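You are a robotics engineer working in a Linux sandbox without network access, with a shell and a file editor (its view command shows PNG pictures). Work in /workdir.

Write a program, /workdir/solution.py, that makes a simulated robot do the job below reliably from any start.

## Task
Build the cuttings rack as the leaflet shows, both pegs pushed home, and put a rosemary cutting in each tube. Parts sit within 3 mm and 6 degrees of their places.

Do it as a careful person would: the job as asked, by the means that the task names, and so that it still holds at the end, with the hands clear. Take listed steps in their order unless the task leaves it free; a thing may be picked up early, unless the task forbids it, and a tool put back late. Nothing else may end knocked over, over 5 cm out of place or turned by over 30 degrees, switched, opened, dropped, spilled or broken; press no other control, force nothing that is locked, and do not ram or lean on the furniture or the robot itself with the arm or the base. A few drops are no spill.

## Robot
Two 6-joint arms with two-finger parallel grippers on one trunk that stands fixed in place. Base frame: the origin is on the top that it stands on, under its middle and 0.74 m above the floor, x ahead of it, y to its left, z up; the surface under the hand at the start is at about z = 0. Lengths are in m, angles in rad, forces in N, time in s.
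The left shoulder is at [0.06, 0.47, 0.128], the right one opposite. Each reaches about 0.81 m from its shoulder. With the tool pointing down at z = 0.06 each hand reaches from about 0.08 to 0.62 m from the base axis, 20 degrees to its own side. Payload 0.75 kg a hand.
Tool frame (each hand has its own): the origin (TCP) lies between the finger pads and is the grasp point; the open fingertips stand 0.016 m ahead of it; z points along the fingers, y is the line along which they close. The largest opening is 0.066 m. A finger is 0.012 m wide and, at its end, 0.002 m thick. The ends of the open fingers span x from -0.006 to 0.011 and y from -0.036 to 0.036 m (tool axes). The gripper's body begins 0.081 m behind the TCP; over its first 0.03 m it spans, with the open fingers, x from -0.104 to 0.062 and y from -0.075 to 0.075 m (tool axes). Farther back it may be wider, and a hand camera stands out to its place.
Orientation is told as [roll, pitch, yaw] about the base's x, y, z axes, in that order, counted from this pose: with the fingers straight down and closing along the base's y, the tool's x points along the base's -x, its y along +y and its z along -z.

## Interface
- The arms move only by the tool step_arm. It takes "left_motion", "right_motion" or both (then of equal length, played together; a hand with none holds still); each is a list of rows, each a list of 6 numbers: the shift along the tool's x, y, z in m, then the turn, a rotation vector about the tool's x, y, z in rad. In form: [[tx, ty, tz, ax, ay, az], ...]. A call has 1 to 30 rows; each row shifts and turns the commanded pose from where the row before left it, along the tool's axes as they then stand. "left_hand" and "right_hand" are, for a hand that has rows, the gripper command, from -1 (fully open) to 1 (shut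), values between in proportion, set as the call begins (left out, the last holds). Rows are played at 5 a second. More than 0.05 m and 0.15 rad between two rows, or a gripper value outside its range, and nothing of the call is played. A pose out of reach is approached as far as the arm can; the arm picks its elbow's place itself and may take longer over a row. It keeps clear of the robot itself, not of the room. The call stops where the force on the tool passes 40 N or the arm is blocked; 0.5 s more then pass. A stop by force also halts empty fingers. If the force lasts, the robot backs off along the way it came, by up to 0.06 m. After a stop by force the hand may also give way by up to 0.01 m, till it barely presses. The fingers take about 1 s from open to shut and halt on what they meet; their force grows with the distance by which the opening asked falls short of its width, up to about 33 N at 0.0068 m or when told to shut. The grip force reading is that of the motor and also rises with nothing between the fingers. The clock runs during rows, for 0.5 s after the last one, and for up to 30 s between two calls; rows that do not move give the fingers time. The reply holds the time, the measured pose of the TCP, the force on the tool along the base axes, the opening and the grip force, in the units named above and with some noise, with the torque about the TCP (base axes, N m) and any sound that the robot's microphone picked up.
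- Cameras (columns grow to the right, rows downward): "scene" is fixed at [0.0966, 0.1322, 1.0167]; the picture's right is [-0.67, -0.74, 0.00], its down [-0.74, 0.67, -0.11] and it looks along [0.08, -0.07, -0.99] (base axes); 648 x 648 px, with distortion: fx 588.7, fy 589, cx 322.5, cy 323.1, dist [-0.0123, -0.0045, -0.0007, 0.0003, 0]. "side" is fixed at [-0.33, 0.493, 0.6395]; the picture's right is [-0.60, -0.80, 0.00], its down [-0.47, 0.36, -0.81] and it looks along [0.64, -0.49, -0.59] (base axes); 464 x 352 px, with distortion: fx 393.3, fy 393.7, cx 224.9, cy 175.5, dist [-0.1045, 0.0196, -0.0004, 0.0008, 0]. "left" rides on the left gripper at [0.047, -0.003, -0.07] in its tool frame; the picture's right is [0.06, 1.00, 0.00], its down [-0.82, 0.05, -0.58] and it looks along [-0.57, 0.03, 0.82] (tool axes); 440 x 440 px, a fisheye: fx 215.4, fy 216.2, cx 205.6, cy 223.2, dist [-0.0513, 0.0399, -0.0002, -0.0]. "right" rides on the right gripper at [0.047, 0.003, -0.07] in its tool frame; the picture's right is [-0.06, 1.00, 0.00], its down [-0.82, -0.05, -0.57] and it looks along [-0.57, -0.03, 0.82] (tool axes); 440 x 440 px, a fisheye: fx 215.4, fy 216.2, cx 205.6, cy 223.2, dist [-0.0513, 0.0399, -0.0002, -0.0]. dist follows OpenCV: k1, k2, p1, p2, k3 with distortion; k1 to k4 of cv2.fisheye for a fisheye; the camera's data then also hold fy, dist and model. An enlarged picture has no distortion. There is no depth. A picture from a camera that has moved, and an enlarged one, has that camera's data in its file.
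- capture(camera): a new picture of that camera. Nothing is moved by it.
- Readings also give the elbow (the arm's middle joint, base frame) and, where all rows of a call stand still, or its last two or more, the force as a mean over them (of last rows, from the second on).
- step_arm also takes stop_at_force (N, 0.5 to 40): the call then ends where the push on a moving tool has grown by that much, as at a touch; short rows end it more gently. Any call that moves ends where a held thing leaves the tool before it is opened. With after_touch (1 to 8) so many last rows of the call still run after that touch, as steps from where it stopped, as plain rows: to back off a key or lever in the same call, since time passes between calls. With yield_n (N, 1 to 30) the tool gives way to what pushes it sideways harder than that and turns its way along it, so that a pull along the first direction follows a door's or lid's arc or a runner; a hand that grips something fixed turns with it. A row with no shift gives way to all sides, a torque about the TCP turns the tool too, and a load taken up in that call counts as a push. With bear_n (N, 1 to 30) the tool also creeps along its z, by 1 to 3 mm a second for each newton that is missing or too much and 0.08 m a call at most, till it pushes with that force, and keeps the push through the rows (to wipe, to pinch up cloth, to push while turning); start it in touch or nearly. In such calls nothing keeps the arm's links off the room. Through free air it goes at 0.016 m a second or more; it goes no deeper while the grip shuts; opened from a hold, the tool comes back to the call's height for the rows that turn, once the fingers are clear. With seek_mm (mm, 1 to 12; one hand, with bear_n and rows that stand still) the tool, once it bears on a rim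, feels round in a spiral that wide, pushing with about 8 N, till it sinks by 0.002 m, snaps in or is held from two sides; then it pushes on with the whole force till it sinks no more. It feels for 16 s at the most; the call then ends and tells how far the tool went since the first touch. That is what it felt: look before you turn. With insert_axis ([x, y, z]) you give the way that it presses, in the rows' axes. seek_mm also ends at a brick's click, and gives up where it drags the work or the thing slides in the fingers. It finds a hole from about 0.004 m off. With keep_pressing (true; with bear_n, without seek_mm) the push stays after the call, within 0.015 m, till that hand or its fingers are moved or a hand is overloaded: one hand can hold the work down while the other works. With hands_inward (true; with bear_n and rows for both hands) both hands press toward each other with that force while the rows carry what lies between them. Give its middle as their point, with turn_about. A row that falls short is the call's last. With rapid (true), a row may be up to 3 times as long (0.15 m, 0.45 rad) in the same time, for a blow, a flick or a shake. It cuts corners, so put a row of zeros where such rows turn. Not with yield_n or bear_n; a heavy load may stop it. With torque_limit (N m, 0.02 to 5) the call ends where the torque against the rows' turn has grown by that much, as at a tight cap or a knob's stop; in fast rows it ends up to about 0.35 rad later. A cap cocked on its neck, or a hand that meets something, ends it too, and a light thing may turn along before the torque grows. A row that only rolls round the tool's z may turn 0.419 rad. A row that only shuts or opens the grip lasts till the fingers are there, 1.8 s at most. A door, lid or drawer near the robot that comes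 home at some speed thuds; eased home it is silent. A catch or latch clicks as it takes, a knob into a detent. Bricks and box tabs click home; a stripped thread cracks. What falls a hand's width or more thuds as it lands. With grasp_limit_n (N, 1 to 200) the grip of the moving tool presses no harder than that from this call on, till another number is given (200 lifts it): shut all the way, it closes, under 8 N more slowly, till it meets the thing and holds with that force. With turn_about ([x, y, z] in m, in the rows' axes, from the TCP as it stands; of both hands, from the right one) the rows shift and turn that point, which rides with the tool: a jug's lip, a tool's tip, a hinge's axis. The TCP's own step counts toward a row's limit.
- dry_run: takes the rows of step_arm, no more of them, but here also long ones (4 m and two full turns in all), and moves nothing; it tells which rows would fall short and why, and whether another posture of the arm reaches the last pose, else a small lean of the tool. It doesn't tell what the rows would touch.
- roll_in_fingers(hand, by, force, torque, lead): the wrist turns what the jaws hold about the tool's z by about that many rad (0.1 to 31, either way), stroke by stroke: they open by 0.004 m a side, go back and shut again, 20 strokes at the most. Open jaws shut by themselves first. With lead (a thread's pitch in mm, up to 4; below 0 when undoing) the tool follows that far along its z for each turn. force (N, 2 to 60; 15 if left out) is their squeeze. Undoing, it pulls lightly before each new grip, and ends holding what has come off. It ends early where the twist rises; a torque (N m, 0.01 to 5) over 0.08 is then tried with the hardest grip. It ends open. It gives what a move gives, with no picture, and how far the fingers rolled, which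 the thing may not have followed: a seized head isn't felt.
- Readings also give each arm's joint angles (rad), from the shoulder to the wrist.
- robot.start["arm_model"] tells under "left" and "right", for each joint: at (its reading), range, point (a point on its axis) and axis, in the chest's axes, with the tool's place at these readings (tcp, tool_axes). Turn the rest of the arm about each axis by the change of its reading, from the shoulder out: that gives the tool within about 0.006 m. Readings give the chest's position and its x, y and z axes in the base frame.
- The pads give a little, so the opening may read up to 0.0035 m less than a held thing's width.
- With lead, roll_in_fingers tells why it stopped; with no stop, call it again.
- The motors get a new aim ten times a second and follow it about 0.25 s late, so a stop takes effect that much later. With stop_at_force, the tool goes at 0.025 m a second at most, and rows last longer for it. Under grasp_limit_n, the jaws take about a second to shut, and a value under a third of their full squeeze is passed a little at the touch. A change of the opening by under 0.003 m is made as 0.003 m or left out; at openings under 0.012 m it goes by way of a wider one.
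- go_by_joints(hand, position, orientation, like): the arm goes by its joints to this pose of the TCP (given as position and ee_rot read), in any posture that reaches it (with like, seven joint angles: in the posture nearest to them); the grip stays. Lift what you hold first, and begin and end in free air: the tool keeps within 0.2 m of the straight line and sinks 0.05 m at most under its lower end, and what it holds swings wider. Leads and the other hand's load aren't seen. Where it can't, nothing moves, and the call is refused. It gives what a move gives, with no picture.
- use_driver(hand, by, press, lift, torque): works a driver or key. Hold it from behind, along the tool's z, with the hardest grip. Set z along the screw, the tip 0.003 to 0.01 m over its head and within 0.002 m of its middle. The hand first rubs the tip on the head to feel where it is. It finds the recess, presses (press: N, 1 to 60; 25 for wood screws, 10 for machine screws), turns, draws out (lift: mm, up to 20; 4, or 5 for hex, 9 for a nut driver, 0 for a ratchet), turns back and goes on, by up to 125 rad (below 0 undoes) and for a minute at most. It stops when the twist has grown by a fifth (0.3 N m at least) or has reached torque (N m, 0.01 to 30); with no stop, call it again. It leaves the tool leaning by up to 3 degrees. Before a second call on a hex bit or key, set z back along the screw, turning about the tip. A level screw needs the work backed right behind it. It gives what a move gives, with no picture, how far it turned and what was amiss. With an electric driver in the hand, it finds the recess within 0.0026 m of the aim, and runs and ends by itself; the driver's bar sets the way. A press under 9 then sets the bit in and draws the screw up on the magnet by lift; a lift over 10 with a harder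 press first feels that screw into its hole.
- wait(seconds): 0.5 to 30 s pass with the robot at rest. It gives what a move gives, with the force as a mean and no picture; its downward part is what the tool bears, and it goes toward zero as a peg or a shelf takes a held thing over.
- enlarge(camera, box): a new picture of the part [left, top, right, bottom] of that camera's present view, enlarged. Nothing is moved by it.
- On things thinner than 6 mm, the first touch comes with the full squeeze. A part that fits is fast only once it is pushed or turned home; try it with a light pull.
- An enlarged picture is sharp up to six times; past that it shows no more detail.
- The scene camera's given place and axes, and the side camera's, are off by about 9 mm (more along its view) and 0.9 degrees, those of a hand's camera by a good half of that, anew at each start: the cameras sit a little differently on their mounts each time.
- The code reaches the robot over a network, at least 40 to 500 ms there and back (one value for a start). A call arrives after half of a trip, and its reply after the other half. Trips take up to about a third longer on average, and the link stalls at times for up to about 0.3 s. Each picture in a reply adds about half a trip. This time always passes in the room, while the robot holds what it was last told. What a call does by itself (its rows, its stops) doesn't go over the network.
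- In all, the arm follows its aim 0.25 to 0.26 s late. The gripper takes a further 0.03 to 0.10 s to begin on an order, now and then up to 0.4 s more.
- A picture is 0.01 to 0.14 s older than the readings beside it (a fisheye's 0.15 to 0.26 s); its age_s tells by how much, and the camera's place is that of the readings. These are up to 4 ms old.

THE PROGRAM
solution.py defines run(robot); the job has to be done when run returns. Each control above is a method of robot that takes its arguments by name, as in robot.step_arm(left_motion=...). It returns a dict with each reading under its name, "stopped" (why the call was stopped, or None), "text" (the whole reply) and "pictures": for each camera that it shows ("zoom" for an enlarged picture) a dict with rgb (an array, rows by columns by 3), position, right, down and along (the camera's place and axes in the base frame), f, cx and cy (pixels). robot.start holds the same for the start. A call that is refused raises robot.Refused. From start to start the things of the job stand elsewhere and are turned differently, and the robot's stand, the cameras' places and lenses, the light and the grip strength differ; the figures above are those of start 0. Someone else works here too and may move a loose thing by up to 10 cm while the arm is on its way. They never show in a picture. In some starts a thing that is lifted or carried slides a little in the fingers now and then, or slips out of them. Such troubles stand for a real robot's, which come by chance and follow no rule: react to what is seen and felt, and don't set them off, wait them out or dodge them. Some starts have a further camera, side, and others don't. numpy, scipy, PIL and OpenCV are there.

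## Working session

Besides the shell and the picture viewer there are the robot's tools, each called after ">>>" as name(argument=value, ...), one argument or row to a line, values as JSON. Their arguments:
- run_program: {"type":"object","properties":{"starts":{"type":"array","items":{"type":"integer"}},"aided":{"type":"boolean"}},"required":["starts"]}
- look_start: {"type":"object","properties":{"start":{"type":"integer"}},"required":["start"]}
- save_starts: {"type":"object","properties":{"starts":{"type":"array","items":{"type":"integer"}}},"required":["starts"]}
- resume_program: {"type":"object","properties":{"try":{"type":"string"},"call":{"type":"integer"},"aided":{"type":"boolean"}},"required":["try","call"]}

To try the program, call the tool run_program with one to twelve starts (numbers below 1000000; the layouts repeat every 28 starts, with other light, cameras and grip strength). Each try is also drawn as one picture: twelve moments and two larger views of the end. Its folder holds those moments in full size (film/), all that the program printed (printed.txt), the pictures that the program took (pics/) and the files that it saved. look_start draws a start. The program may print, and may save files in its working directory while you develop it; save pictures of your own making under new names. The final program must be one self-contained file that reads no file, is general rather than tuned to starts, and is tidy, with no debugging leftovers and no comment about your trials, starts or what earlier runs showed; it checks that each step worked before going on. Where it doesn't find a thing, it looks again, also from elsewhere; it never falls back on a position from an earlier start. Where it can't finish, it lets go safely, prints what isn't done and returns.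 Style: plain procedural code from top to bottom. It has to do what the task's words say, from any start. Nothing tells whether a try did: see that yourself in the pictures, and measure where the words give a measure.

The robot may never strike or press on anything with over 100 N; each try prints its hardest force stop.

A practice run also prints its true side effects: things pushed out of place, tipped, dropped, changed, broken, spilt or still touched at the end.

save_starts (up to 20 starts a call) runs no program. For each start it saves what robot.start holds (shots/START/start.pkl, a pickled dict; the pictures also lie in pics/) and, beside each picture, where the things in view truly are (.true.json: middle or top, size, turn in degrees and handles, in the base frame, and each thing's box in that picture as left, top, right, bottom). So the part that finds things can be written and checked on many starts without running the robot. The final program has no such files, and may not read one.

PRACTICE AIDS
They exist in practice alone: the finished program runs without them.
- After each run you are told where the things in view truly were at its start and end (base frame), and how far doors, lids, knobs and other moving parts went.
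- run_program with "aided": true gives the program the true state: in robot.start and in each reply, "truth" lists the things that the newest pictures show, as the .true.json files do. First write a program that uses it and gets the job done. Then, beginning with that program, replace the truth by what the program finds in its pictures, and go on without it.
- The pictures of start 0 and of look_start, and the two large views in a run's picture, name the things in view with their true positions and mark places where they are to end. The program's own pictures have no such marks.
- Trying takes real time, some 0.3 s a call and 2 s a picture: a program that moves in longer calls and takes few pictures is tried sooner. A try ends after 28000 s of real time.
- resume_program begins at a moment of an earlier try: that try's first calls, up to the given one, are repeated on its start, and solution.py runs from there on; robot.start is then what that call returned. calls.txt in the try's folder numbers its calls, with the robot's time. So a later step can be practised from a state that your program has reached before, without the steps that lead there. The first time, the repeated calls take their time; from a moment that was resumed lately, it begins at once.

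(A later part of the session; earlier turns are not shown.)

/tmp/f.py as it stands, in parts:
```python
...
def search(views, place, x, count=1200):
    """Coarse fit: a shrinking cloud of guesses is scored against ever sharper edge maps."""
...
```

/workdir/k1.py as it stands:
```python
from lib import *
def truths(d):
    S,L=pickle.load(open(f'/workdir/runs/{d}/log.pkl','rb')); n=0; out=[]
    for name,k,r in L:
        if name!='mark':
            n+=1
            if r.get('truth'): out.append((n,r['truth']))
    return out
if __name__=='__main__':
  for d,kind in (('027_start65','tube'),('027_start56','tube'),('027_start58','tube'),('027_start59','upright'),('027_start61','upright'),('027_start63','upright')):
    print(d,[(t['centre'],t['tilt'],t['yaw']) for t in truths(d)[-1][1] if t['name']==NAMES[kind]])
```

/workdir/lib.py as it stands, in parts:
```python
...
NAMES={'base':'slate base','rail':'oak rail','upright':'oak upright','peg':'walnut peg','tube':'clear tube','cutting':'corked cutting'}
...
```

>>> run_program(
  starts=[112,113,114,115,116,117,118],
)

```text
start 112: the program ran to its end; ended at 3374 s after 1141 calls; force stops 0; side effects: none; picture: runs/031_start112/film.png
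truly, at the start (base frame, m): slate base middle [0.192, 0.134, 0.012], turned 54.0 degrees; oak rail middle [0.386, 0.122, 0.008], turned -89.0 degrees; oak upright middle [0.376, 0.315, 0.081], turned -90.0 degrees; walnut peg middle [0.264, 0.321, 0.05], turned -86.0 degrees; clear tube middle [0.226, 0.375, 0.067], turned -90.0 degrees; clear tube middle [0.286, 0.375, 0.067], turned -90.0 degrees; clear tube middle [0.346, 0.375, 0.067], turned -90.0 degrees; clear tube middle [0.406, 0.375, 0.067], turned -90.0 degrees; oak upright middle [0.376, -0.115, 0.091], turned -90.0 degrees; walnut peg middle [0.273, -0.132, 0.06], turned -75.0 degrees; corked cutting middle [0.272, -0.07, 0.014], turned -105.0 degrees; corked cutting middle [0.466, -0.162, 0.015], turned -158.0 degrees; corked cutting middle [0.371, -0.224, 0.015], turned 76.0 degrees; corked cutting middle [0.089, -0.241, 0.015], turned -172.0 degrees; rack leaflet middle [0.598, 0.116, 0.133], turned -85.0 degrees; water tank middle [0.399, -0.305, 0.05], turned -90.0 degrees
truly, at the end (base frame, m): slate base middle [0.385, 0.138, 0.012], turned 90.0 degrees; oak rail middle [0.385, 0.138, 0.092], turned -90.0 degrees; oak upright middle [0.385, 0.013, 0.065], turned -90.0 degrees; walnut peg middle [0.399, 0.263, 0.104], turned 90.0 degrees; clear tube middle [0.226, 0.375, 0.067], turned -90.0 degrees; clear tube middle [0.286, 0.375, 0.067], turned -90.0 degrees; clear tube middle [0.346, 0.375, 0.067], turned -90.0 degrees; clear tube middle [0.406, 0.375, 0.067], turned -90.0 degrees; oak upright middle [0.386, 0.263, 0.065], turned 90.0 degrees; walnut peg middle [0.398, 0.013, 0.104], turned 90.0 degrees; corked cutting middle [0.272, -0.07, 0.014], turned -105.0 degrees; corked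 cutting middle [0.466, -0.162, 0.015], turned -158.0 degrees; corked cutting middle [0.371, -0.224, 0.015], turned 76.0 degrees; corked cutting middle [0.089, -0.241, 0.015], turned -172.0 degrees; waterer base middle [0.309, -0.65, 0.022], turned -90.0 degrees; pipe cross middle [0.284, -0.415, 0.021], turned -90.0 degrees
Setback: the peg does not go in
Setback: the left arm was stopped: stopped in row 10 (left hand): the held thing left the tool; the commanded pose is now the measured one
Setback: the rack is not to be seen where it was
Setback: the rack is not to be seen where it was
Setback: the rack is not to be seen where it was
Setback: the rack is not to be seen where it was
Setback: the rack is not to be seen where it was
Setback: the rack is not to be seen where it was
Setback: the rack is not to be seen where it was
Setback: the rack is not to be seen where it was
Setback: the rack is not to be seen where it was
Setback: the rack is not to be seen where it was
Setback: the rack is not to be seen where it was
Setback: the rack is not to be seen where it was
Setback: the rack is not to be seen where it was
Setback: the rack is not to be seen where it was
Setback: the rack is not to be seen where it was
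Setback: the rack is not to be seen where it was
Setback: the rack is not to be seen where it was
Setback: the rack is not to be seen where it was
Not done: peg, tube, tube, tube, tube, cutting, cutting, cutting, cutting.

start 113: the program ran to its end; ended at 1459 s after 719 calls; force stops 0; side effects: none; picture: runs/031_start113/film.png
truly, at the start (base frame, m): slate base middle [0.275, 0.048, 0.012], turned 98.0 degrees; oak rail middle [0.121, 0.065, 0.008], turned -82.0 degrees; oak upright middle [0.326, 0.265, 0.081], turned -90.0 degrees; walnut peg middle [0.205, 0.269, 0.05], turned -86.0 degrees; clear tube middle [0.176, 0.325, 0.067], turned -90.0 degrees; clear tube middle [0.236, 0.325, 0.067], turned -90.0 degrees; clear tube middle [0.296, 0.325, 0.067], turned -90.0 degrees; clear tube middle [0.356, 0.325, 0.067], turned -90.0 degrees; oak upright middle [0.326, -0.165, 0.091], turned -90.0 degrees; walnut peg middle [0.221, -0.182, 0.06], turned -89.0 degrees; corked cutting middle [0.313, -0.267, 0.014], turned -79.0 degrees; corked cutting middle [0.029, -0.15, 0.015], turned 85.0 degrees; corked cutting middle [0.123, -0.297, 0.015], turned 106.0 degrees; corked cutting middle [0.112, -0.211, 0.015], turned 163.0 degrees; tank strainer middle [0.384, -0.445, 0.016], turned -90.0 degrees; tank lid middle [0.389, -0.535, 0.015], turned -90.0 degrees
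truly, at the end (base frame, m): slate base middle [0.275, 0.048, 0.012], turned 98.0 degrees; oak rail middle [0.275, 0.048, 0.092], turned -82.0 degrees; oak upright middle [0.257, 0.171, 0.065], turned -82.0 degrees; walnut peg middle [0.27, 0.173, 0.104], turned 99.0 degrees; clear tube middle [0.263, 0.125, 0.071], turned -157.0 degrees; clear tube middle [0.272, 0.074, 0.071], turned -111.0 degrees; clear tube middle [0.278, 0.023, 0.071], turned -126.0 degrees; clear tube middle [0.286, -0.03, 0.071], turned -127.0 degrees; oak upright middle [0.293, -0.076, 0.065], turned -82.0 degrees; walnut peg middle [0.307, -0.074, 0.104], turned 98.0 degrees; corked cutting middle [0.286, -0.031, 0.138], turned -48.0 degrees; corked cutting middle [0.262, 0.125, 0.138], turned 123.0 degrees; corked cutting middle [0.272, 0.074, 0.138], turned 113.0 degrees; corked cutting middle [0.279, 0.023, 0.138], turned -93.0 degrees; waterer base middle [0.259, -0.7, 0.022], turned -90.0 degrees; pipe cross middle [0.234, -0.465, 0.021], turned -90.0 degrees
Setback: the cutting has moved
The rack is built and planted.

start 114: the program ran to its end; ended at 1272 s after 639 calls; force stops 0; side effects: none; picture: runs/031_start114/film.png
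truly, at the start (base frame, m): slate base middle [0.262, 0.131, 0.012], turned -73.0 degrees; oak rail middle [0.401, 0.088, 0.008], turned -92.0 degrees; oak upright middle [0.376, 0.315, 0.081], turned -90.0 degrees; walnut peg middle [0.261, 0.324, 0.05], turned -80.0 degrees; clear tube middle [0.226, 0.375, 0.067], turned -90.0 degrees; clear tube middle [0.286, 0.375, 0.067], turned -90.0 degrees; clear tube middle [0.346, 0.375, 0.067], turned -90.0 degrees; clear tube middle [0.406, 0.375, 0.067], turned -90.0 degrees; oak upright middle [0.376, -0.115, 0.091], turned -90.0 degrees; walnut peg middle [0.296, -0.126, 0.06], turned -79.0 degrees; corked cutting middle [0.065, -0.24, 0.015], turned 157.0 degrees; corked cutting middle [0.26, -0.303, 0.014], turned -178.0 degrees; corked cutting middle [0.485, -0.208, 0.015], turned -170.0 degrees; corked cutting middle [0.149, -0.198, 0.015], turned 122.0 degrees; water tank middle [0.399, -0.305, 0.05], turned -90.0 degrees; rack leaflet middle [0.611, 0.07, 0.133], turned -89.0 degrees
truly, at the end (base frame, m): slate base middle [0.262, 0.131, 0.012], turned -73.0 degrees; oak rail middle [0.263, 0.131, 0.092], turned -73.0 degrees; oak upright middle [0.298, 0.011, 0.065], turned 107.0 degrees; walnut peg middle [0.214, 0.246, 0.104], turned -72.0 degrees; clear tube middle [0.24, 0.206, 0.071], turned -112.0 degrees; clear tube middle [0.255, 0.156, 0.071], turned -119.0 degrees; clear tube middle [0.27, 0.106, 0.071], turned -133.0 degrees; clear tube middle [0.285, 0.056, 0.071], turned -134.0 degrees; oak upright middle [0.227, 0.251, 0.065], turned 107.0 degrees; walnut peg middle [0.285, 0.007, 0.104], turned -73.0 degrees; corked cutting middle [0.24, 0.206, 0.138], turned 157.0 degrees; corked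 cutting middle [0.285, 0.056, 0.138], turned -94.0 degrees; corked cutting middle [0.27, 0.106, 0.138], turned 113.0 degrees; corked cutting middle [0.255, 0.156, 0.138], turned 156.0 degrees; waterer base middle [0.309, -0.65, 0.022], turned -90.0 degrees; pipe cross middle [0.284, -0.415, 0.021], turned -90.0 degrees
The rack is built and planted.

start 115: the program ran to its end; ended at 1365 s after 701 calls; force stops 0; side effects: none; picture: runs/031_start115/film.png
truly, at the start (base frame, m): slate base middle [0.256, 0.05, 0.012], turned -90.0 degrees; oak rail middle [0.377, 0.053, 0.008], turned -102.0 degrees; oak upright middle [0.376, 0.265, 0.081], turned -90.0 degrees; walnut peg middle [0.281, 0.265, 0.05], turned 112.0 degrees; clear tube middle [0.226, 0.325, 0.067], turned -90.0 degrees; clear tube middle [0.286, 0.325, 0.067], turned -90.0 degrees; clear tube middle [0.346, 0.325, 0.067], turned -90.0 degrees; clear tube middle [0.406, 0.325, 0.067], turned -90.0 degrees; oak upright middle [0.376, -0.165, 0.091], turned -90.0 degrees; walnut peg middle [0.292, -0.173, 0.06], turned -105.0 degrees; corked cutting middle [0.32, -0.306, 0.015], turned -117.0 degrees; corked cutting middle [0.136, -0.104, 0.015], turned -11.0 degrees; corked cutting middle [0.503, -0.218, 0.015], turned -175.0 degrees; corked cutting middle [0.211, -0.31, 0.015], turned 99.0 degrees; rack leaflet middle [0.58, 0.108, 0.133], turned -97.0 degrees; water tank middle [0.399, -0.355, 0.05], turned -90.0 degrees
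truly, at the end (base frame, m): slate base middle [0.256, 0.05, 0.012], turned -90.0 degrees; oak rail middle [0.257, 0.051, 0.092], turned -90.0 degrees; oak upright middle [0.256, 0.175, 0.065], turned -90.0 degrees; walnut peg middle [0.243, 0.175, 0.104], turned -90.0 degrees; clear tube middle [0.255, 0.129, 0.071], turned -106.0 degrees; clear tube middle [0.256, 0.077, 0.071], turned -114.0 degrees; clear tube middle [0.256, -0.028, 0.071], turned -141.0 degrees; clear tube middle [0.255, 0.024, 0.071], turned -136.0 degrees; oak upright middle [0.256, -0.075, 0.065], turned -90.0 degrees; walnut peg middle [0.243, -0.074, 0.104], turned -90.0 degrees; corked cutting middle [0.255, 0.024, 0.138], turned -132.0 degrees; corked cutting middle [0.255, 0.129, 0.138], turned -166.0 degrees; corked cutting middle [0.256, -0.028, 0.138], turned 121.0 degrees; corked cutting middle [0.255, 0.077, 0.138], turned -150.0 degrees; waterer base middle [0.309, -0.7, 0.022], turned -90.0 degrees; pipe cross middle [0.284, -0.465, 0.021], turned -90.0 degrees
Setback: the rail is not where it was
The rack is built and planted.

start 116: the program ran to its end; ended at 1112 s after 609 calls; force stops 0; side effects: none; picture: runs/031_start116/film.png
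truly, at the start (base frame, m): slate base middle [0.265, 0.118, 0.012], turned -87.0 degrees; oak rail middle [0.371, 0.107, 0.008], turned -92.0 degrees; oak upright middle [0.376, 0.315, 0.081], turned -90.0 degrees; walnut peg middle [0.289, 0.311, 0.05], turned 77.0 degrees; clear tube middle [0.226, 0.375, 0.067], turned -90.0 degrees; clear tube middle [0.286, 0.375, 0.067], turned -90.0 degrees; clear tube middle [0.346, 0.375, 0.067], turned -90.0 degrees; clear tube middle [0.406, 0.375, 0.067], turned -90.0 degrees; oak upright middle [0.376, -0.115, 0.091], turned -90.0 degrees; walnut peg middle [0.24, -0.124, 0.06], turned -85.0 degrees; corked cutting middle [0.134, -0.019, 0.015], turned -54.0 degrees; corked cutting middle [0.152, -0.275, 0.014], turned -53.0 degrees; corked cutting middle [0.071, -0.114, 0.015], turned 102.0 degrees; corked cutting middle [0.484, -0.18, 0.015], turned -142.0 degrees; rack leaflet middle [0.557, 0.136, 0.133], turned -95.0 degrees; water tank middle [0.399, -0.305, 0.05], turned -90.0 degrees
truly, at the end (base frame, m): slate base middle [0.265, 0.118, 0.012], turned -87.0 degrees; oak rail middle [0.264, 0.118, 0.092], turned -87.0 degrees; oak upright middle [0.259, 0.243, 0.065], turned -87.0 degrees; walnut peg middle [0.245, 0.242, 0.104], turned -87.0 degrees; clear tube middle [0.261, 0.196, 0.071], turned -116.0 degrees; clear tube middle [0.264, 0.144, 0.071], turned -132.0 degrees; clear tube middle [0.266, 0.093, 0.071], turned -133.0 degrees; clear tube middle [0.269, 0.041, 0.071], turned -132.0 degrees; oak upright middle [0.271, -0.007, 0.065], turned -87.0 degrees; walnut peg middle [0.257, -0.007, 0.104], turned -87.0 degrees; corked cutting middle [0.264, 0.144, 0.138], turned 97.0 degrees;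 corked cutting middle [0.266, 0.093, 0.138], turned -153.0 degrees; corked cutting middle [0.26, 0.197, 0.138], turned -18.0 degrees; corked cutting middle [0.269, 0.041, 0.138], turned 119.0 degrees; waterer base middle [0.309, -0.65, 0.022], turned -90.0 degrees; pipe cross middle [0.284, -0.415, 0.021], turned -90.0 degrees
The rack is built and planted.

start 117: the program ran to its end; ended at 1147 s after 614 calls; force stops 0; side effects: none; picture: runs/031_start117/film.png
truly, at the start (base frame, m): slate base middle [0.181, 0.007, 0.012], turned 60.0 degrees; oak rail middle [0.433, 0.002, 0.008], turned -93.0 degrees; oak upright middle [0.376, 0.215, 0.081], turned -90.0 degrees; walnut peg middle [0.222, 0.191, 0.05], turned -115.0 degrees; clear tube middle [0.226, 0.275, 0.067], turned -90.0 degrees; clear tube middle [0.286, 0.275, 0.067], turned -90.0 degrees; clear tube middle [0.346, 0.275, 0.067], turned -90.0 degrees; clear tube middle [0.406, 0.275, 0.067], turned -90.0 degrees; oak upright middle [0.376, -0.215, 0.091], turned -90.0 degrees; walnut peg middle [0.268, -0.225, 0.06], turned -83.0 degrees; corked cutting middle [0.298, -0.361, 0.015], turned 107.0 degrees; corked cutting middle [0.08, 0.002, 0.014], turned 147.0 degrees; corked cutting middle [0.081, -0.268, 0.015], turned -153.0 degrees; corked cutting middle [0.475, -0.11, 0.014], turned 151.0 degrees; water tank middle [0.399, -0.405, 0.05], turned -90.0 degrees; rack leaflet middle [0.608, 0.059, 0.133], turned -87.0 degrees
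truly, at the end (base frame, m): slate base middle [0.181, 0.007, 0.012], turned 60.0 degrees; oak rail middle [0.181, 0.007, 0.092], turned -120.0 degrees; oak upright middle [0.243, 0.115, 0.065], turned -120.0 degrees; walnut peg middle [0.255, 0.109, 0.104], turned 60.0 degrees; clear tube middle [0.194, 0.03, 0.071], turned -119.0 degrees; clear tube middle [0.22, 0.075, 0.071], turned -120.0 degrees; clear tube middle [0.167, -0.015, 0.071], turned -134.0 degrees; clear tube middle [0.142, -0.06, 0.071], turned -150.0 degrees; oak upright middle [0.119, -0.101, 0.065], turned 60.0 degrees; walnut peg middle [0.13, -0.108, 0.104], turned 61.0 degrees; corked cutting middle [0.142, -0.06, 0.138], turned 148.0 degrees; corked cutting middle [0.22, 0.075, 0.138], turned -102.0 degrees; corked cutting middle [0.194, 0.03, 0.138], turned -144.0 degrees; corked cutting middle [0.167, -0.016, 0.138], turned -109.0 degrees; pipe cross middle [0.284, -0.515, 0.021], turned -90.0 degrees; waterer base middle [0.309, -0.75, 0.022], turned -90.0 degrees
Setback: the cutting is not where it was
The rack is built and planted.

start 118: the program ran to its end; ended at 1434 s after 671 calls; force stops 0; side effects: none; picture: runs/031_start118/film.png
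truly, at the start (base frame, m): slate base middle [0.285, 0.108, 0.012], turned -95.0 degrees; oak rail middle [0.393, 0.1, 0.008], turned -89.0 degrees; oak upright middle [0.376, 0.315, 0.081], turned -90.0 degrees; walnut peg middle [0.275, 0.324, 0.05], turned -98.0 degrees; clear tube middle [0.226, 0.375, 0.067], turned -90.0 degrees; clear tube middle [0.286, 0.375, 0.067], turned -90.0 degrees; clear tube middle [0.346, 0.375, 0.067], turned -90.0 degrees; clear tube middle [0.406, 0.375, 0.067], turned -90.0 degrees; oak upright middle [0.376, -0.115, 0.091], turned -90.0 degrees; walnut peg middle [0.261, -0.133, 0.06], turned 149.0 degrees; corked cutting middle [0.161, -0.057, 0.014], turned -31.0 degrees; corked cutting middle [0.121, 0.087, 0.015], turned -153.0 degrees; corked cutting middle [0.147, -0.143, 0.014], turned -177.0 degrees; corked cutting middle [0.247, -0.294, 0.015], turned -104.0 degrees; rack leaflet middle [0.56, 0.072, 0.133], turned -92.0 degrees; water tank middle [0.399, -0.305, 0.05], turned -90.0 degrees
truly, at the end (base frame, m): slate base middle [0.285, 0.108, 0.012], turned -95.0 degrees; oak rail middle [0.286, 0.107, 0.092], turned -95.0 degrees; oak upright middle [0.296, 0.232, 0.065], turned -95.0 degrees; walnut peg middle [0.282, 0.233, 0.104], turned -93.0 degrees; clear tube middle [0.292, 0.185, 0.071], turned -125.0 degrees; clear tube middle [0.288, 0.132, 0.071], turned -110.0 degrees; clear tube middle [0.283, 0.081, 0.071], turned -140.0 degrees; clear tube middle [0.278, 0.03, 0.071], turned -140.0 degrees; oak upright middle [0.275, -0.017, 0.065], turned -95.0 degrees; walnut peg middle [0.262, -0.016, 0.104], turned -95.0 degrees; corked cutting middle [0.288, 0.132, 0.138], turned 119.0 degrees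; corked cutting middle [0.292, 0.185, 0.138], turned -48.0 degrees; corked cutting middle [0.283, 0.08, 0.138], turned -175.0 degrees; corked cutting middle [0.279, 0.03, 0.138], turned -25.0 degrees; waterer base middle [0.309, -0.65, 0.022], turned -90.0 degrees; pipe cross middle [0.284, -0.415, 0.021], turned -90.0 degrees
Setback: the cutting is not where it was
Setback: the rack is not where it was
The rack is built and planted.
```

```bash
cd /workdir; ls runs/031_start112 runs/031_start112/film; ls runs/031_start112/pics | wc -l; head -c 600 runs/031_start112/calls.txt; grep -n -i -E "stopp|left the" runs/031_start112/calls.txt | cut -c1-250 | head
```

```text
runs/031_start112:
calls.txt
film
film.png
pics
printed.txt
solution.py

runs/031_start112/film:
00_0s.png
01_98s.png
02_179s.png
03_313s.png
04_484s.png
05_753s.png
06_1104s.png
07_1388s.png
08_1718s.png
09_2241s.png
10_2763s.png
11_3374s.png
698
1 3.3 s step_arm
2 4.2 s go_by_joints
3 9.7 s step_arm
4 10.6 s go_by_joints
5 10.7 s enlarge
6 11.1 s enlarge
7 11.5 s enlarge
8 11.9 s enlarge
9 45.2 s step_arm
10 45.4 s capture
11 50.4 s step_arm
12 50.6 s capture
13 54.2 s step_arm
14 54.4 s capture
15 59.4 s step_arm
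16 59.5 s capture
17 63.7 s step_arm
18 63.9 s capture
19 68.3 s step_arm
20 68.4 s capture
21 72.0 s step_arm
22 72.2 s capture
23 76.2 s step_arm
24 76.4 s capture
25 89.7 s step_arm
26 94.2 s step_arm
27 94.4 s capture
28 97.5 s step_arm
29 97.7 s capture
30 102.3 s step_arm
31 102.5 s capture
32 104.9 s step_arm
33 105.1
```

View /workdir/runs/031_start112/film.png

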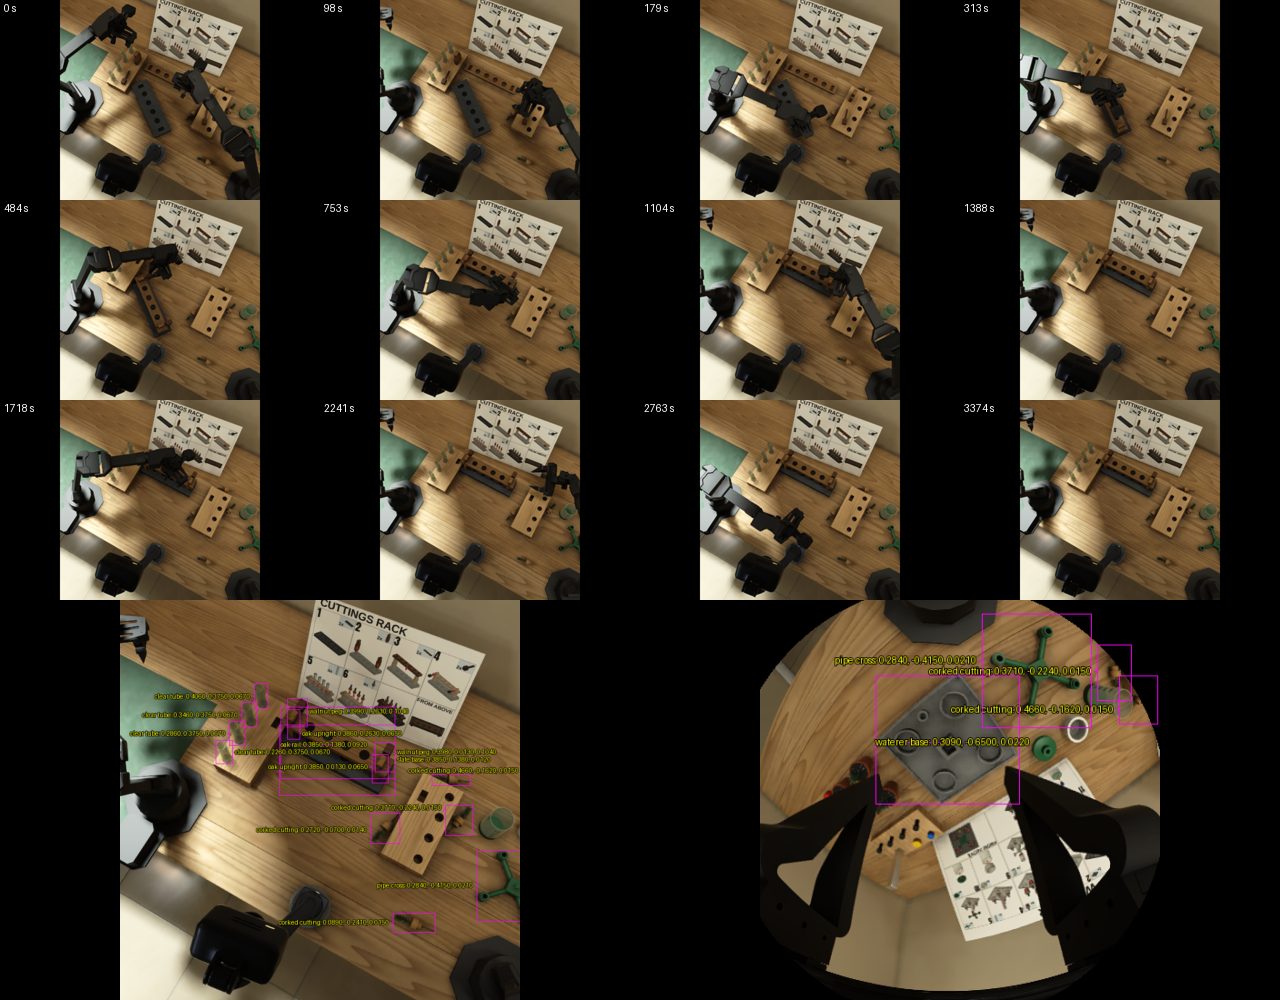

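```bash
cd /workdir && awk '$2>440 && $2<760 {printf "%s:%s:%s ", $1,$2,substr($4,1,4)}' runs/031_start112/calls.txt; echo; ls runs/031_start112/pics | grep png | sed -n 60,150p | tr '\n' ' '; cat mos.py; cat mkres.py
```

```text
208:442.2:step 209:443.9:step 210:445.6:step 211:447.5:step 212:449.4:step 213:449.5:capt 214:451.7:step 215:453.6:step 216:455.3:step 217:455.5:capt 218:458.7:step 219:460.4:step 220:462.2:step 221:464.1:step 222:466.0:step 223:467.7:step 224:467.9:capt 225:469.8:step 226:471.5:step 227:473.2:step 228:474.9:step 229:475.1:capt 230:477.5:step 231:479.1:step 232:480.8:step 233:482.7:step 234:484.4:step 235:486.1:step 236:487.8:step 237:489.4:step 238:491.1:step 239:491.3:capt 240:494.1:step 241:495.8:step 242:497.5:step 243:499.2:step 244:500.8:step 245:502.5:step 246:502.7:capt 247:505.1:step 248:506.8:step 249:508.5:step 250:510.2:step 251:511.9:step 252:513.5:step 253:515.2:step 254:515.4:capt 255:518.2:step 256:519.9:step 257:521.5:step 258:523.2:step 259:524.9:step 260:526.6:step 261:528.2:step 262:528.4:capt 263:531.2:step 264:532.9:step 265:534.6:step 266:536.3:step 267:537.9:step 268:539.6:step 269:541.3:step 270:541.5:capt 271:544.3:step 272:545.9:step 273:547.6:step 274:549.3:step 275:551.0:step 276:552.6:step 277:554.3:step 278:554.7:capt 279:557.5:step 280:559.2:step 281:560.9:step 282:562.7:step 283:564.4:step 284:566.1:step 285:568.0:step 286:569.7:step 287:571.4:step 288:573.0:step 289:574.7:step 290:576.4:step 291:578.1:step 292:578.2:capt 293:581.0:step 294:582.7:step 295:584.4:step 296:586.1:step 297:587.8:step 298:589.4:step 299:591.1:step 300:591.3:capt 301:594.0:step 302:595.7:step 303:597.4:step 304:599.0:step 305:600.7:step 306:602.4:step 307:604.1:step 308:604.3:capt 309:607.0:step 310:609.7:wait 311:612.8:step 312:618.0:step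 313:620.7:wait 314:624.2:step 315:625.1:go_b 316:625.3:enla 317:625.6:enla 318:626.0:enla 319:626.3:enla 320:638.5:step 321:644.1:step 322:644.2:capt 323:645.3:step 324:652.0:step 325:652.9:step 326:653.1:capt 327:654.2:step 328:659.5:step 329:666.4:step 330:666.6:capt 331:676.2:step 332:683.2:step 333:684.1:step 334:689.3:step 335:689.4:capt 336:690.5:step 337:695.6:step 338:702.8:step 339:705.9:step 340:706.0:capt 341:707.1:step 342:714.3:step 343:717.5:step 344:724.3:step 345:726.6:step 346:726.7:capt 347:752.6:step 348:759.3:step 
1073_zoom.png 1074_zoom.png 1075_zoom.png 1078_right.png 1081_right.png 1085_right.png 1088_right.png 1091_right.png 1095_right.png 109_left.png 1100_left.png 1103_left.png 1107_right.png 1110_right.png 1113_right.png 1116_zoom.png 1117_zoom.png 1118_zoom.png 1120_zoom.png 1123_left.png 1127_right.png 1130_right.png 1135_left.png 1141_right.png 1144_right.png 1148_right.png 1151_right.png 1154_right.png 1158_left.png 115_left.png 1162_right.png 1166_zoom.png 1167_zoom.png 1168_zoom.png 1169_zoom.png 1172_left.png 1176_left.png 1179_left.png 117_left.png 1182_left.png 1185_left.png 1188_left.png 1193_right.png 1198_left.png 1201_left.png 1205_right.png 1209_left.png 123_left.png 127_left.png 130_left.png 136_left.png 139_left.png 141_left.png 156_left.png 159_left.png 162_left.png 165_left.png 167_left.png 172_left.png 177_right.png 181_right.png 187_right.png 190_right.png 192_right.png 198_right.png 203_right.png 208_right.png 210_right.png 217_right.png 224_left.png 227_left.png 233_left.png 237_left.png 239_left.png 245_left.png 249_left.png 257_left.png 262_left.png 273_left.png 280_left.png 289_left.png 297_left.png 306_left.png 314_left.png 329_left.png 337_left.png 346_left.png 354_zoom.png 355_zoom.png 356_zoom.png 357_zoom.png import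 sys
from PIL import Image
def mos(files,out,cols=3,size=None):
    ims=[Image.open(f).convert('RGB') if isinstance(f,str) else Image.fromarray(f) for f in files]
    if size: ims=[i.resize((size,int(size*i.height/i.width)),Image.LANCZOS) for i in ims]
    w=max(i.width for i in ims);h=max(i.height for i in ims)
    cols=min(cols,len(ims))
    W=Image.new('RGB',(w*cols,h*((len(ims)+cols-1)//cols)))
    for k,i in enumerate(ims): W.paste(i,((k%cols)*w,(k//cols)*h))
    W.save(out)
if __name__=='__main__':
    mos(sys.argv[3:],'v/a.png',int(sys.argv[1]),int(sys.argv[2]) or None)
# mkres.py run n experiment.py : solution.py that restores the job as it was at mark n and runs experiment(job)
from lib import *
import base64,zlib
d,n,f=sys.argv[1],int(sys.argv[2]),sys.argv[3]
m=[m for m in states(d,[n]) if m.n==n][-1]; import os
J=pickle.load(open(f'runs/{d}/job.pkl','rb')) if os.path.exists(f'runs/{d}/job.pkl') else Record(lenses={k:make_picture(v) for k,v in load(d)[0]['pictures'].items()},clutter=np.zeros(GRID_SIZE) + GRID_LOW[2] + GRID_STEP * np.arange(GRID_SIZE[2]) - 0.03)
for l in J.lenses.values(): l.rgb=np.zeros_like(l.rgb); l.cache={}
blob=base64.b64encode(zlib.compress(pickle.dumps((m.state,J.clutter.astype(np.float16),J.lenses)))).decode()
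src=''.join(open(p).read() for p in sorted(glob.glob('src/p*.py')))+open('dev/rec.py').read()
src+=f'''
import base64,zlib
def build(robot):
    state,clutter,lenses=pickle.loads(zlib.decompress(base64.b64decode("{blob}")))
    job=Record(robot=robot,votes=2.0*(clutter.ravel()>0),slack=0.0,tried=[],mast=np.array({getattr(J,'mast',np.eye(4)).tolist()}),arms=[Record(**{{'stops':[],**a}}) for a in state['arms']],places=rack_places(),height_doubt=0.001,ready=True,rng=np.random.default_rng(0),last_seen=np.array([0.3,0,0]),lenses=lenses,clutter=clutter.astype(float),
        parts=[Record(kind=k,shape=SHAPES[k],state=s,pose=T,tried=[]) for k,s,T in state['parts']])
    job.base=[p for p in job.parts if p.kind=='base'][0]; robot.job=job; robot.n={n}
    for a in job.arms:
        if hasattr(a,'hold') and not hasattr(a.hold,'widest'): a.hold.widest=0.066
        if a.held: a.held=[p for p in job.parts if p.state=='held' and p.kind==a.held][0]
    for s in job.places:
        for p in job.parts:
            if p.state=='set' and p.kind==s.kind and norm((job.base.pose@s.pose-p.pose)[:3,3])<0.02: s.part=p
    experiment(job)
'''+open(f).read()
open('solution.py','w').write(src); compile(src,'s','exec')
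```

```bash
cd /workdir && P=runs/031_start112/pics; python mos.py 4 400 $P/233_left.png $P/237_left.png $P/239_left.png $P/245_left.png $P/249_left.png $P/257_left.png $P/262_left.png $P/273_left.png $P/280_left.png $P/289_left.png $P/329_left.png $P/346_left.png; cat $P/346_left.json | head -c 700
```

```text
{"position": [0.2997, 0.2068, 0.2095], "right": [0.5501, 0.835, 0.0132], "down": [0.8311, -0.549, 0.0887], "along": [0.0812, -0.0379, -0.996], "f": 215.4, "cx": 205.6, "cy": 223.2, "fy": 216.2, "dist": [-0.0513, 0.0399, -0.0002, -0.0], "model": "fisheye", "age_s": 0.177}
```

View /workdir/v/a.png

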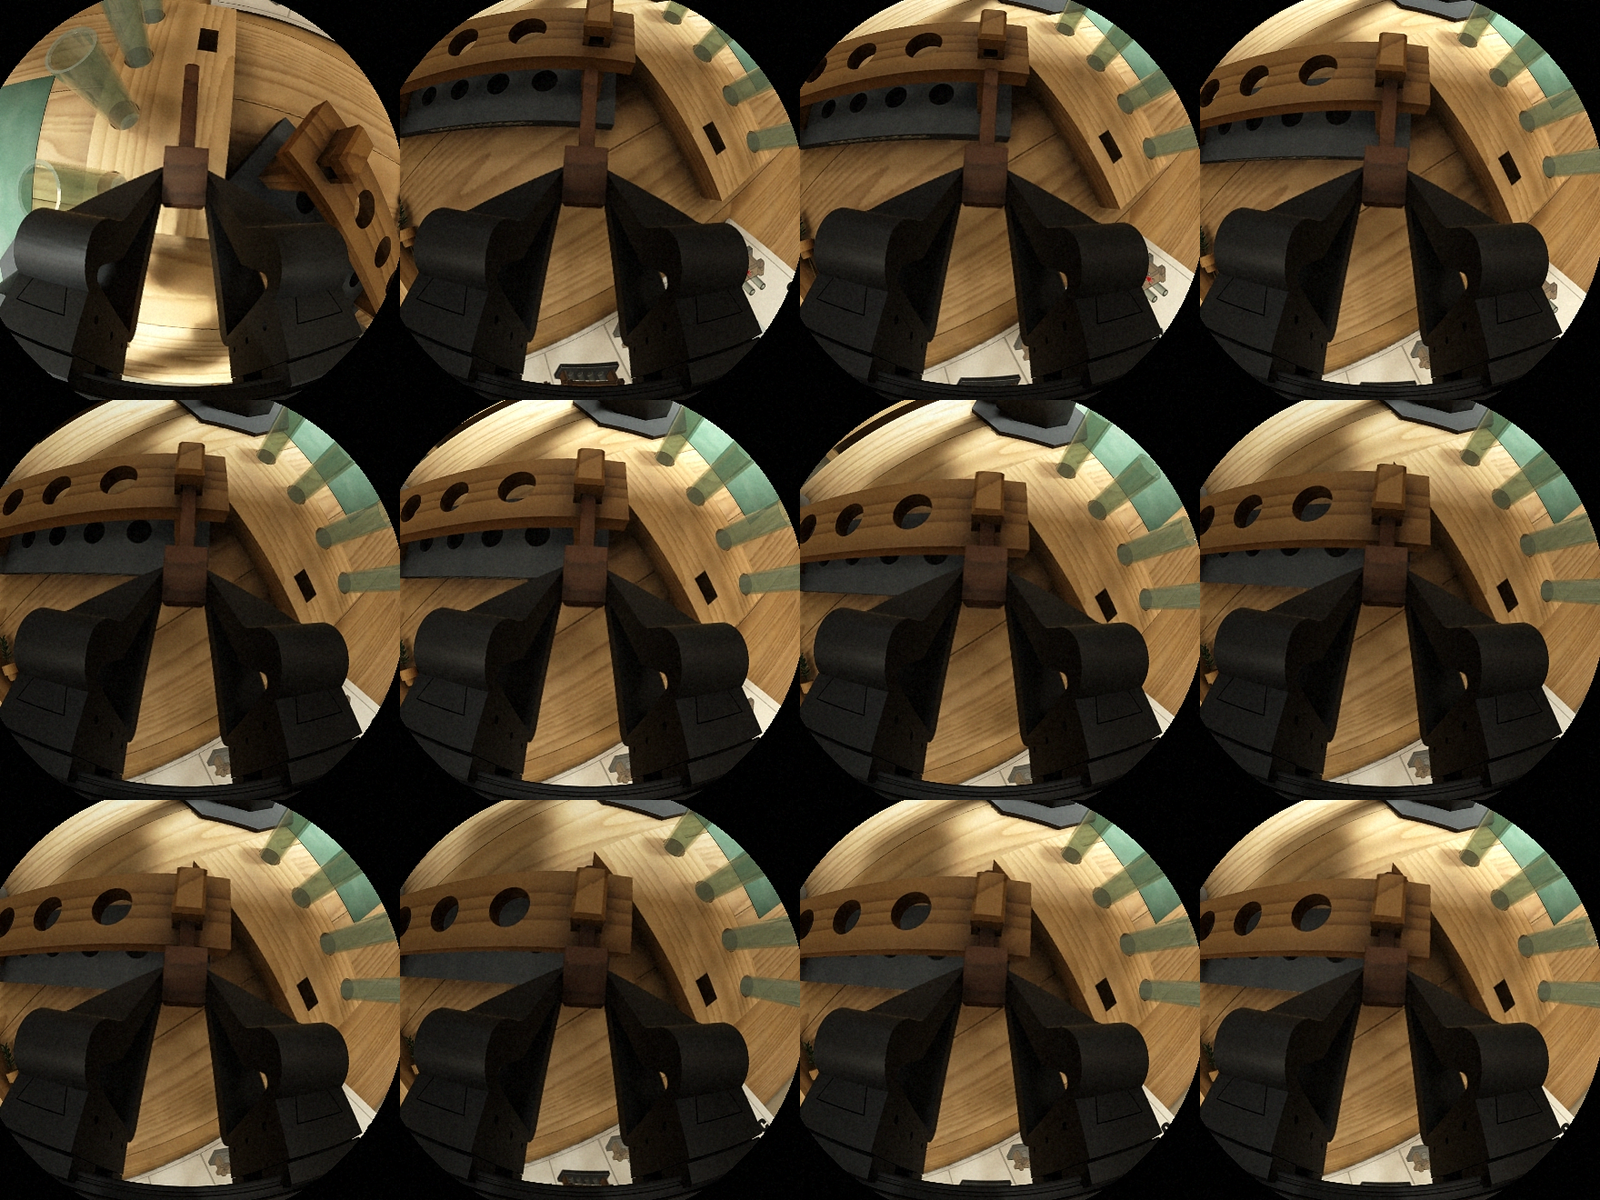

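```bash
cd /workdir && cp solution.py final_v1.py && cat > dev/x8.py <<'E'

_secure=secure_pegs
class Stop(Exception): pass
def secure_pegs(job): raise Stop()
def recover(job): raise Stop()
E
cat src/p*.py dev/rec.py dev/x8.py > solution.py; python -c "import ast;ast.parse(open('solution.py').read())"
```

```text
(no output)
```

>>> run_program(
  starts=[112],
  aided=true,
)

```text
start 112: the program ran to its end; ended at 464 s after 234 calls; force stops 0; side effects: none; picture: runs/032_start112/film.png
truly, at the start (base frame, m): slate base middle [0.192, 0.134, 0.012], turned 54.0 degrees; oak rail middle [0.386, 0.122, 0.008], turned -89.0 degrees; oak upright middle [0.376, 0.315, 0.081], turned -90.0 degrees; walnut peg middle [0.264, 0.321, 0.05], turned -86.0 degrees; clear tube middle [0.226, 0.375, 0.067], turned -90.0 degrees; clear tube middle [0.286, 0.375, 0.067], turned -90.0 degrees; clear tube middle [0.346, 0.375, 0.067], turned -90.0 degrees; clear tube middle [0.406, 0.375, 0.067], turned -90.0 degrees; oak upright middle [0.376, -0.115, 0.091], turned -90.0 degrees; walnut peg middle [0.273, -0.132, 0.06], turned -75.0 degrees; corked cutting middle [0.272, -0.07, 0.014], turned -105.0 degrees; corked cutting middle [0.466, -0.162, 0.015], turned -158.0 degrees; corked cutting middle [0.371, -0.224, 0.015], turned 76.0 degrees; corked cutting middle [0.089, -0.241, 0.015], turned -172.0 degrees; rack leaflet middle [0.598, 0.116, 0.133], turned -85.0 degrees; water tank middle [0.399, -0.305, 0.05], turned -90.0 degrees
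truly, at the end (base frame, m): slate base middle [0.189, 0.137, 0.012], turned 56.0 degrees; oak rail middle [0.189, 0.137, 0.092], turned -124.0 degrees; oak upright middle [0.119, 0.034, 0.065], turned -124.0 degrees; walnut peg middle [0.275, 0.229, 0.104], turned 55.0 degrees; clear tube middle [0.226, 0.375, 0.067], turned -90.0 degrees; clear tube middle [0.286, 0.375, 0.067], turned -90.0 degrees; clear tube middle [0.346, 0.375, 0.067], turned -90.0 degrees; clear tube middle [0.406, 0.375, 0.067], turned -90.0 degrees; oak upright middle [0.259, 0.241, 0.065], turned 56.0 degrees; walnut peg middle [0.131, 0.026, 0.104], turned 56.0 degrees; corked cutting middle [0.272, -0.07, 0.014], turned -105.0 degrees; corked cutting middle [0.466, -0.162, 0.015], turned -158.0 degrees; corked cutting middle [0.371, -0.224, 0.015], turned 76.0 degrees; corked cutting middle [0.089, -0.241, 0.015], turned -172.0 degrees; waterer base middle [0.309, -0.65, 0.022], turned -90.0 degrees; rack leaflet middle [0.598, 0.116, 0.133], turned -85.0 degrees

  File "solution.py", line 1922, in carry_out
    work(job)
    ~~~~^^^^^
  File "solution.py", line 1909, in work
    secure_pegs(job)
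    ~~~~~~~~~~~^^^^^
  File "solution.py", line 1991, in secure_pegs
    def secure_pegs(job): raise Stop()
                          ^^^^^^^^^^^^
<run_path>.Stop

t 462.5 1453
```

```bash
cd /workdir; awk '/plan peg/{f=1} f' runs/032_start112/debug.txt | cut -c1-170 | grep -v -E "arrive|closed| look "; cat > m2.py <<'E'
from k1 import *
last=None
for n,tr in truths(sys.argv[1]):
    b=[t for t in tr if t['name']==NAMES['base']]
    if b and (b[0]['centre'],b[0]['yaw'])!=last: last=(b[0]['centre'],b[0]['yaw']); print(n,last)
E
python m2.py 032_start112
```

```text
138 t285 plan peg 0.00 right 0.78 90.00 None
151 t312 grip peg [0.69, 0.69] [-0.48  0.01 -0.62] [ 0.05 -0.7  -0.38]
153 t320 grip peg [0.54, 0.54, 0.27, 0.31, 0.37, 0.36, 0.45, 0.54, 0.54, 0.56, 0.61, 0.48, 0.17, 0.2, 0.29] [-0.22 -0.1   0.44] [0.08 0.13 0.53]
153 t320 rack 0.78 352 [-0.23  0.2   0.41  0.03 -0.02  0.07]
153 t320 taker 0.72 144 [ 0.04 -0.03 -0.02  0.   -0.01 -0.01]
154 t324 bring 56.00 F [ 0.46  0.13 -0.04] [-0.04  0.55] [-2.4   4.76  2.47]
155 t324 grip peg [0.59, 0.58, 0.35, 0.35, 0.39, 0.37, 0.42, 0.58, 0.58, 0.63, 0.62, 0.22, 0.3, 0.34, 0.27] [-0.06 -0.04  0.2 ] [ 0.07 -0.24 -0.03]
155 t324 rack 0.78 344 [-0.28  0.45  0.17  0.02  0.   -0.09]
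155 t324 taker 0.75 147 [ 0.06 -0.04  0.   -0.02  0.01 -0.03]
156 t327 bring 51.00 F [-0.51  0.42  0.61] [0.61 0.68] [-1.6   6.77  2.09]
157 t329 bring 47.00 F [-1.25 -1.24 -0.72] [-0.72  1.73] [-0.7   4.75  2.48]
158 t331 bring 56.00 F [ 0.73  0.03 -0.74] [-0.74  0.67] [ 1.   -8.19 -2.51]
159 t332 bring 51.00 F [-0.19  1.53 -0.23] [-0.23  1.52] [-1.5   7.05  3.41]
160 t334 bring 47.00 F [-0.84 -0.01  1.23] [1.23 1.14] [-1.5   6.15  2.26]
161 t336 bring 42.00 T [0.65 0.72 0.36] [0.36 0.94] [-2.2   7.16  2.74]
162 t337 bring 37.00 T [0.03 0.37 0.84] [0.84 0.35] [-3.3   6.46  2.85]
163 t339 bring 33.00 T [0.06 0.72 0.33] [0.33 0.58] [-2.3   6.57  4.91]
164 t339 grip peg [0.62, 0.6] [-0.18 -0.07 -0.01] [ 0.03  1.78 -0.03]
165 t341 bring 29.00 T [-1.67  0.72  0.81] [0.81 2.02] [-1.1   1.17  0.6 ]
166 t343 bring 25.00 T [-2.    0.35  1.82] [1.82 2.25] [-2.7   7.09  5.05]
167 t344 bring 20.00 T [-1.68  0.22  2.54] [2.54 1.95] [-4.9   7.67  5.1 ]
168 t344 grip peg [0.62, 0.61] [-0.09  0.01  0.08] [-0.02  0.48  0.02]
169 t347 bring 15.00 T [-1.76 -0.6   1.55] [1.55 2.31] [-3.9   7.52  4.12]
170 t348 bring 10.00 T [-1.57  0.3   2.28] [2.28 1.92] [-3.5   6.96  4.71]
171 t350 bring 6.00 T [-1.42  0.01  1.18] [1.18 1.64] [-3.7   7.82  5.58]
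172 t352 bring 3.00 T [-1.27 -0.3   1.71] [1.71 1.5 ] [-3.5   7.14  5.82]
173 t352 grip peg [0.6, 0.59] [ 0.08 -0.01 -0.08] [-0.08  0.52 -0.07]
174 t354 bring -2.00 T [-1.21 -0.5   1.56] [1.56 1.73] [-2.5   5.6   4.71]
175 t354 grip peg [0.45, 0.51] [ 0.6   0.   -0.12] [-0.02 -6.18 -0.34]
181 t364 rack 0.75 711 [ 0.45  0.04 -0.07  0.01 -0.01  0.23]
181 t364 seat peg [0.58, 0.43, 0.36] [-0.13 -1.87  1.04] [0.04 0.03 0.04]
181 t364 plan peg 0.00 left 4.86 60.00 None
196 t399 grip peg [0.81, 0.82] [0.78 0.07 0.25] [-0.23  1.23  0.35]
199 t410 grip peg [0.64, 0.64] [-0.27 -0.03  0.19] [ 0.01 -0.93 -0.05]
199 t410 rack 0.84 585 [ 0.18 -0.72 -0.13  0.03  0.03 -0.02]
199 t410 taker 0.76 133 [-0.09  0.08  0.09 -0.03  0.01 -0.03]
200 t413 bring 56.00 F [ 1.1  -0.09  0.31] [0.31 1.26] [-0.41 -0.94  9.44]
201 t413 grip peg [0.66, 0.65] [ 0.07 -0.03 -0.12] [ 0.06 -0.11 -0.08]
201 t413 rack 0.82 630 [ 0.54  0.34 -0.27  0.03  0.01 -0.06]
201 t413 taker 0.78 168 [-0.23  0.19  0.07 -0.05  0.04 -0.07]
202 t415 bring 51.00 F [0.2  0.18 0.28] [0.28 0.47] [ 0.2  -0.47  9.73]
203 t417 bring 47.00 F [ 0.5   0.08 -0.89] [-0.88  0.7 ] [-0.   -0.42  8.09]
204 t419 bring 42.00 T [-0.24  0.19  0.47] [0.47 0.46] [-0.7  -0.29  9.48]
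205 t421 bring 37.00 T [1.   0.23 0.43] [0.43 0.77] [ 0.9  -1.31  6.88]
206 t422 bring 33.00 T [0.38 0.49 0.54] [0.54 0.59] [ 0.6 -1.3  9.1]
207 t422 grip peg [0.61, 0.68] [-0.74  0.11 -0.47] [ 0.01 -7.13  0.01]
208 t425 bring 29.00 T [-0.79  0.7   0.6 ] [0.6  0.89] [ 2.4   0.81 -4.17]
209 t427 bring 25.00 T [-1.21  0.83  2.9 ] [2.9  0.76] [-0.7  -0.79 11.33]
210 t429 bring 20.00 T [-2.7   1.38  3.56] [3.57 2.01] [-2.81 -1.59 15.86]
211 t429 grip peg [0.66, 0.71] [-0.41 -0.25  2.3 ] [-0.03 -1.83 -0.1 ]
212 t431 bring 15.00 T [-1.63  1.24  2.62] [2.63 1.44] [-0.4   1.86  1.37]
213 t432 bring 10.00 T [-3.12  1.56  3.68] [3.69 2.63] [-4.01 -1.43 16.24]
214 t432 grip peg [0.55, 0.52] [-0.45 -0.04 -0.35] [ 0.01  0.95 -0.01]
214 t432 caught peg 14.21
215 t435 bring 29.00 T [-0.26  1.07 -0.89] [-0.89  1.52] [ 3.8   0.04 -7.94]
216 t437 bring 24.00 F [1.1  1.49 0.42] [0.42 1.63] [ 1.5  -0.87  9.53]
217 t438 bring 20.00 F [0.27 0.41 0.38] [0.38 0.34] [ 0.8  -0.52  9.15]
218 t440 bring 15.00 T [ 0.22 -0.15 -0.06] [-0.06  0.33] [1.   0.44 8.09]
219 t442 bring 10.00 T [-0.01  0.31  0.9 ] [0.9  0.37] [ 1.9  -0.29  8.62]
220 t444 bring 6.00 T [ 0.11  0.42 -0.24] [-0.23  0.58] [ 3.3  -1.32  9.24]
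221 t445 bring 3.00 T [0.46 0.66 0.18] [0.18 0.91] [ 0.4  -0.83  8.39]
222 t445 grip peg [0.49, 0.4] [ 0.61 -0.06 -0.44] [ 0.14 -0.51 -0.13]
223 t447 bring -2.00 T [-0.39  0.15  0.46] [0.47 0.32] [ 2.1  -1.29  8.6 ]
224 t447 grip peg [0.42, 0.47] [ 1.07  0.48 -1.46] [-0.17  5.83  0.28]
230 t457 rack 0.86 631 [-3.37  2.93 -0.34  0.01 -0.    1.91]
230 t457 seat peg [0.6, 0.58, 0.52] [-0.93 -3.09  7.03] [0.42 0.05 0.  ]
233 t462 rack 0.77 541 [-0.1   0.12  0.14 -0.01 -0.01 -0.23]
233 t462 seat peg [0.69, 0.68, 0.66] [0.19 0.25 7.21] [0.15 0.17 0.09]
Traceback (most recent call last):
  File "solution.py", line 1982, in run
    try: build(robot)
         ~~~~~^^^^^^^
  File "solution.py", line 1950, in build
    done = carry_out(job)
  File "solution.py", line 1922, in carry_out
    work(job)
    ~~~~^^^^^
  File "solution.py", line 1909, in work
    secure_pegs(job)
    ~~~~~~~~~~~^^^^^
  File "solution.py", line 1991, in secure_pegs
    def secure_pegs(job): raise Stop()
                          ^^^^^^^^^^^^
<run_path>.Stop

1 ([0.192, 0.134, 0.012], 54.0)
210 ([0.191, 0.135, 0.012], 55.0)
212 ([0.19, 0.136, 0.012], 55.0)
213 ([0.189, 0.137, 0.012], 56.0)
```

```bash
cd /workdir && cat > m3.py <<'E'
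import re,glob,numpy as np
rows=[];catch=[]
for f in sorted(glob.glob('runs/02[3-9]*/debug.txt')+glob.glob('runs/03*/debug.txt')):
    h=None;sw=0
    for l in open(f):
        m=re.search(r'bring (-?[\d.]+) ',l)
        if m: h=float(m[1])
        if ' plan ' in l: h=None; sw=0
        if 'grip peg' in l and h is not None:
            v=[float(x) for x in re.findall(r'\[([^\]]*)\]',l)[-1].split()]; rows.append((h,v[1])); 
            if h<=33: sw+=v[1]
            if h in(33,20): rows[-1]=(h,v[1]); last=(f,h,sw)
        if 'caught peg' in l: catch.append((f[5:17],l.split()[-1],round(sw,1)))
R=np.array(rows)
for h in sorted(set(R[:,0]))[::-1]:
    s=R[R[:,0]==h,1]; print(h,len(s),'rms %.1f'%np.sqrt((s**2).mean()),'>3deg',(abs(s)>3).sum())
print(catch)
E
python m3.py
```

```text
56.0 63 rms 1.2 >3deg 1
42.0 6 rms 1.4 >3deg 0
37.0 6 rms 1.2 >3deg 0
33.0 51 rms 1.7 >3deg 4
29.0 1 rms 0.1 >3deg 0
20.0 43 rms 0.5 >3deg 0
10.0 2 rms 1.2 >3deg 0
6.0 1 rms 2.7 >3deg 0
3.0 43 rms 1.7 >3deg 2
-2.0 44 rms 1.6 >3deg 4
-5.0 3 rms 1.8 >3deg 1
[('025_start54/', '50.75', 0), ('025_start54/', '48.50', 0), ('025_start55/', '24.82', -8.7), ('025_start55/', '13.99', -10.8), ('025_start55/', '11.69', -8.1), ('025_start66/', '50.97', 0), ('025_start66/', '47.43', 0), ('025_start66/', '39.77', 1.1), ('025_start73/', '50.45', 0), ('025_start75/', '50.61', 0), ('025_start75/', '48.74', 0), ('025_start75/', '47.26', 0), ('025_start75/', '46.09', 0), ('027_start56/', '50.68', 0), ('027_start58/', '6.09', -6.3), ('030_start62/', '40.13', 0.6), ('030_start62/', '38.63', 0.5), ('030_start62/', '38.97', 1.2), ('030_start64/', '50.47', 0), ('030_start64/', '47.63', 0), ('030_start64/', '39.50', 0.4), ('030_start64/', '39.91', 0.7), ('030_start64/', '39.34', 0.3), ('030_start67/', '38.60', -0.5), ('030_start67/',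 '38.58', -0.5), ('030_start67/', '35.65', -0.6), ('032_start112', '14.21', -8.0)]
```

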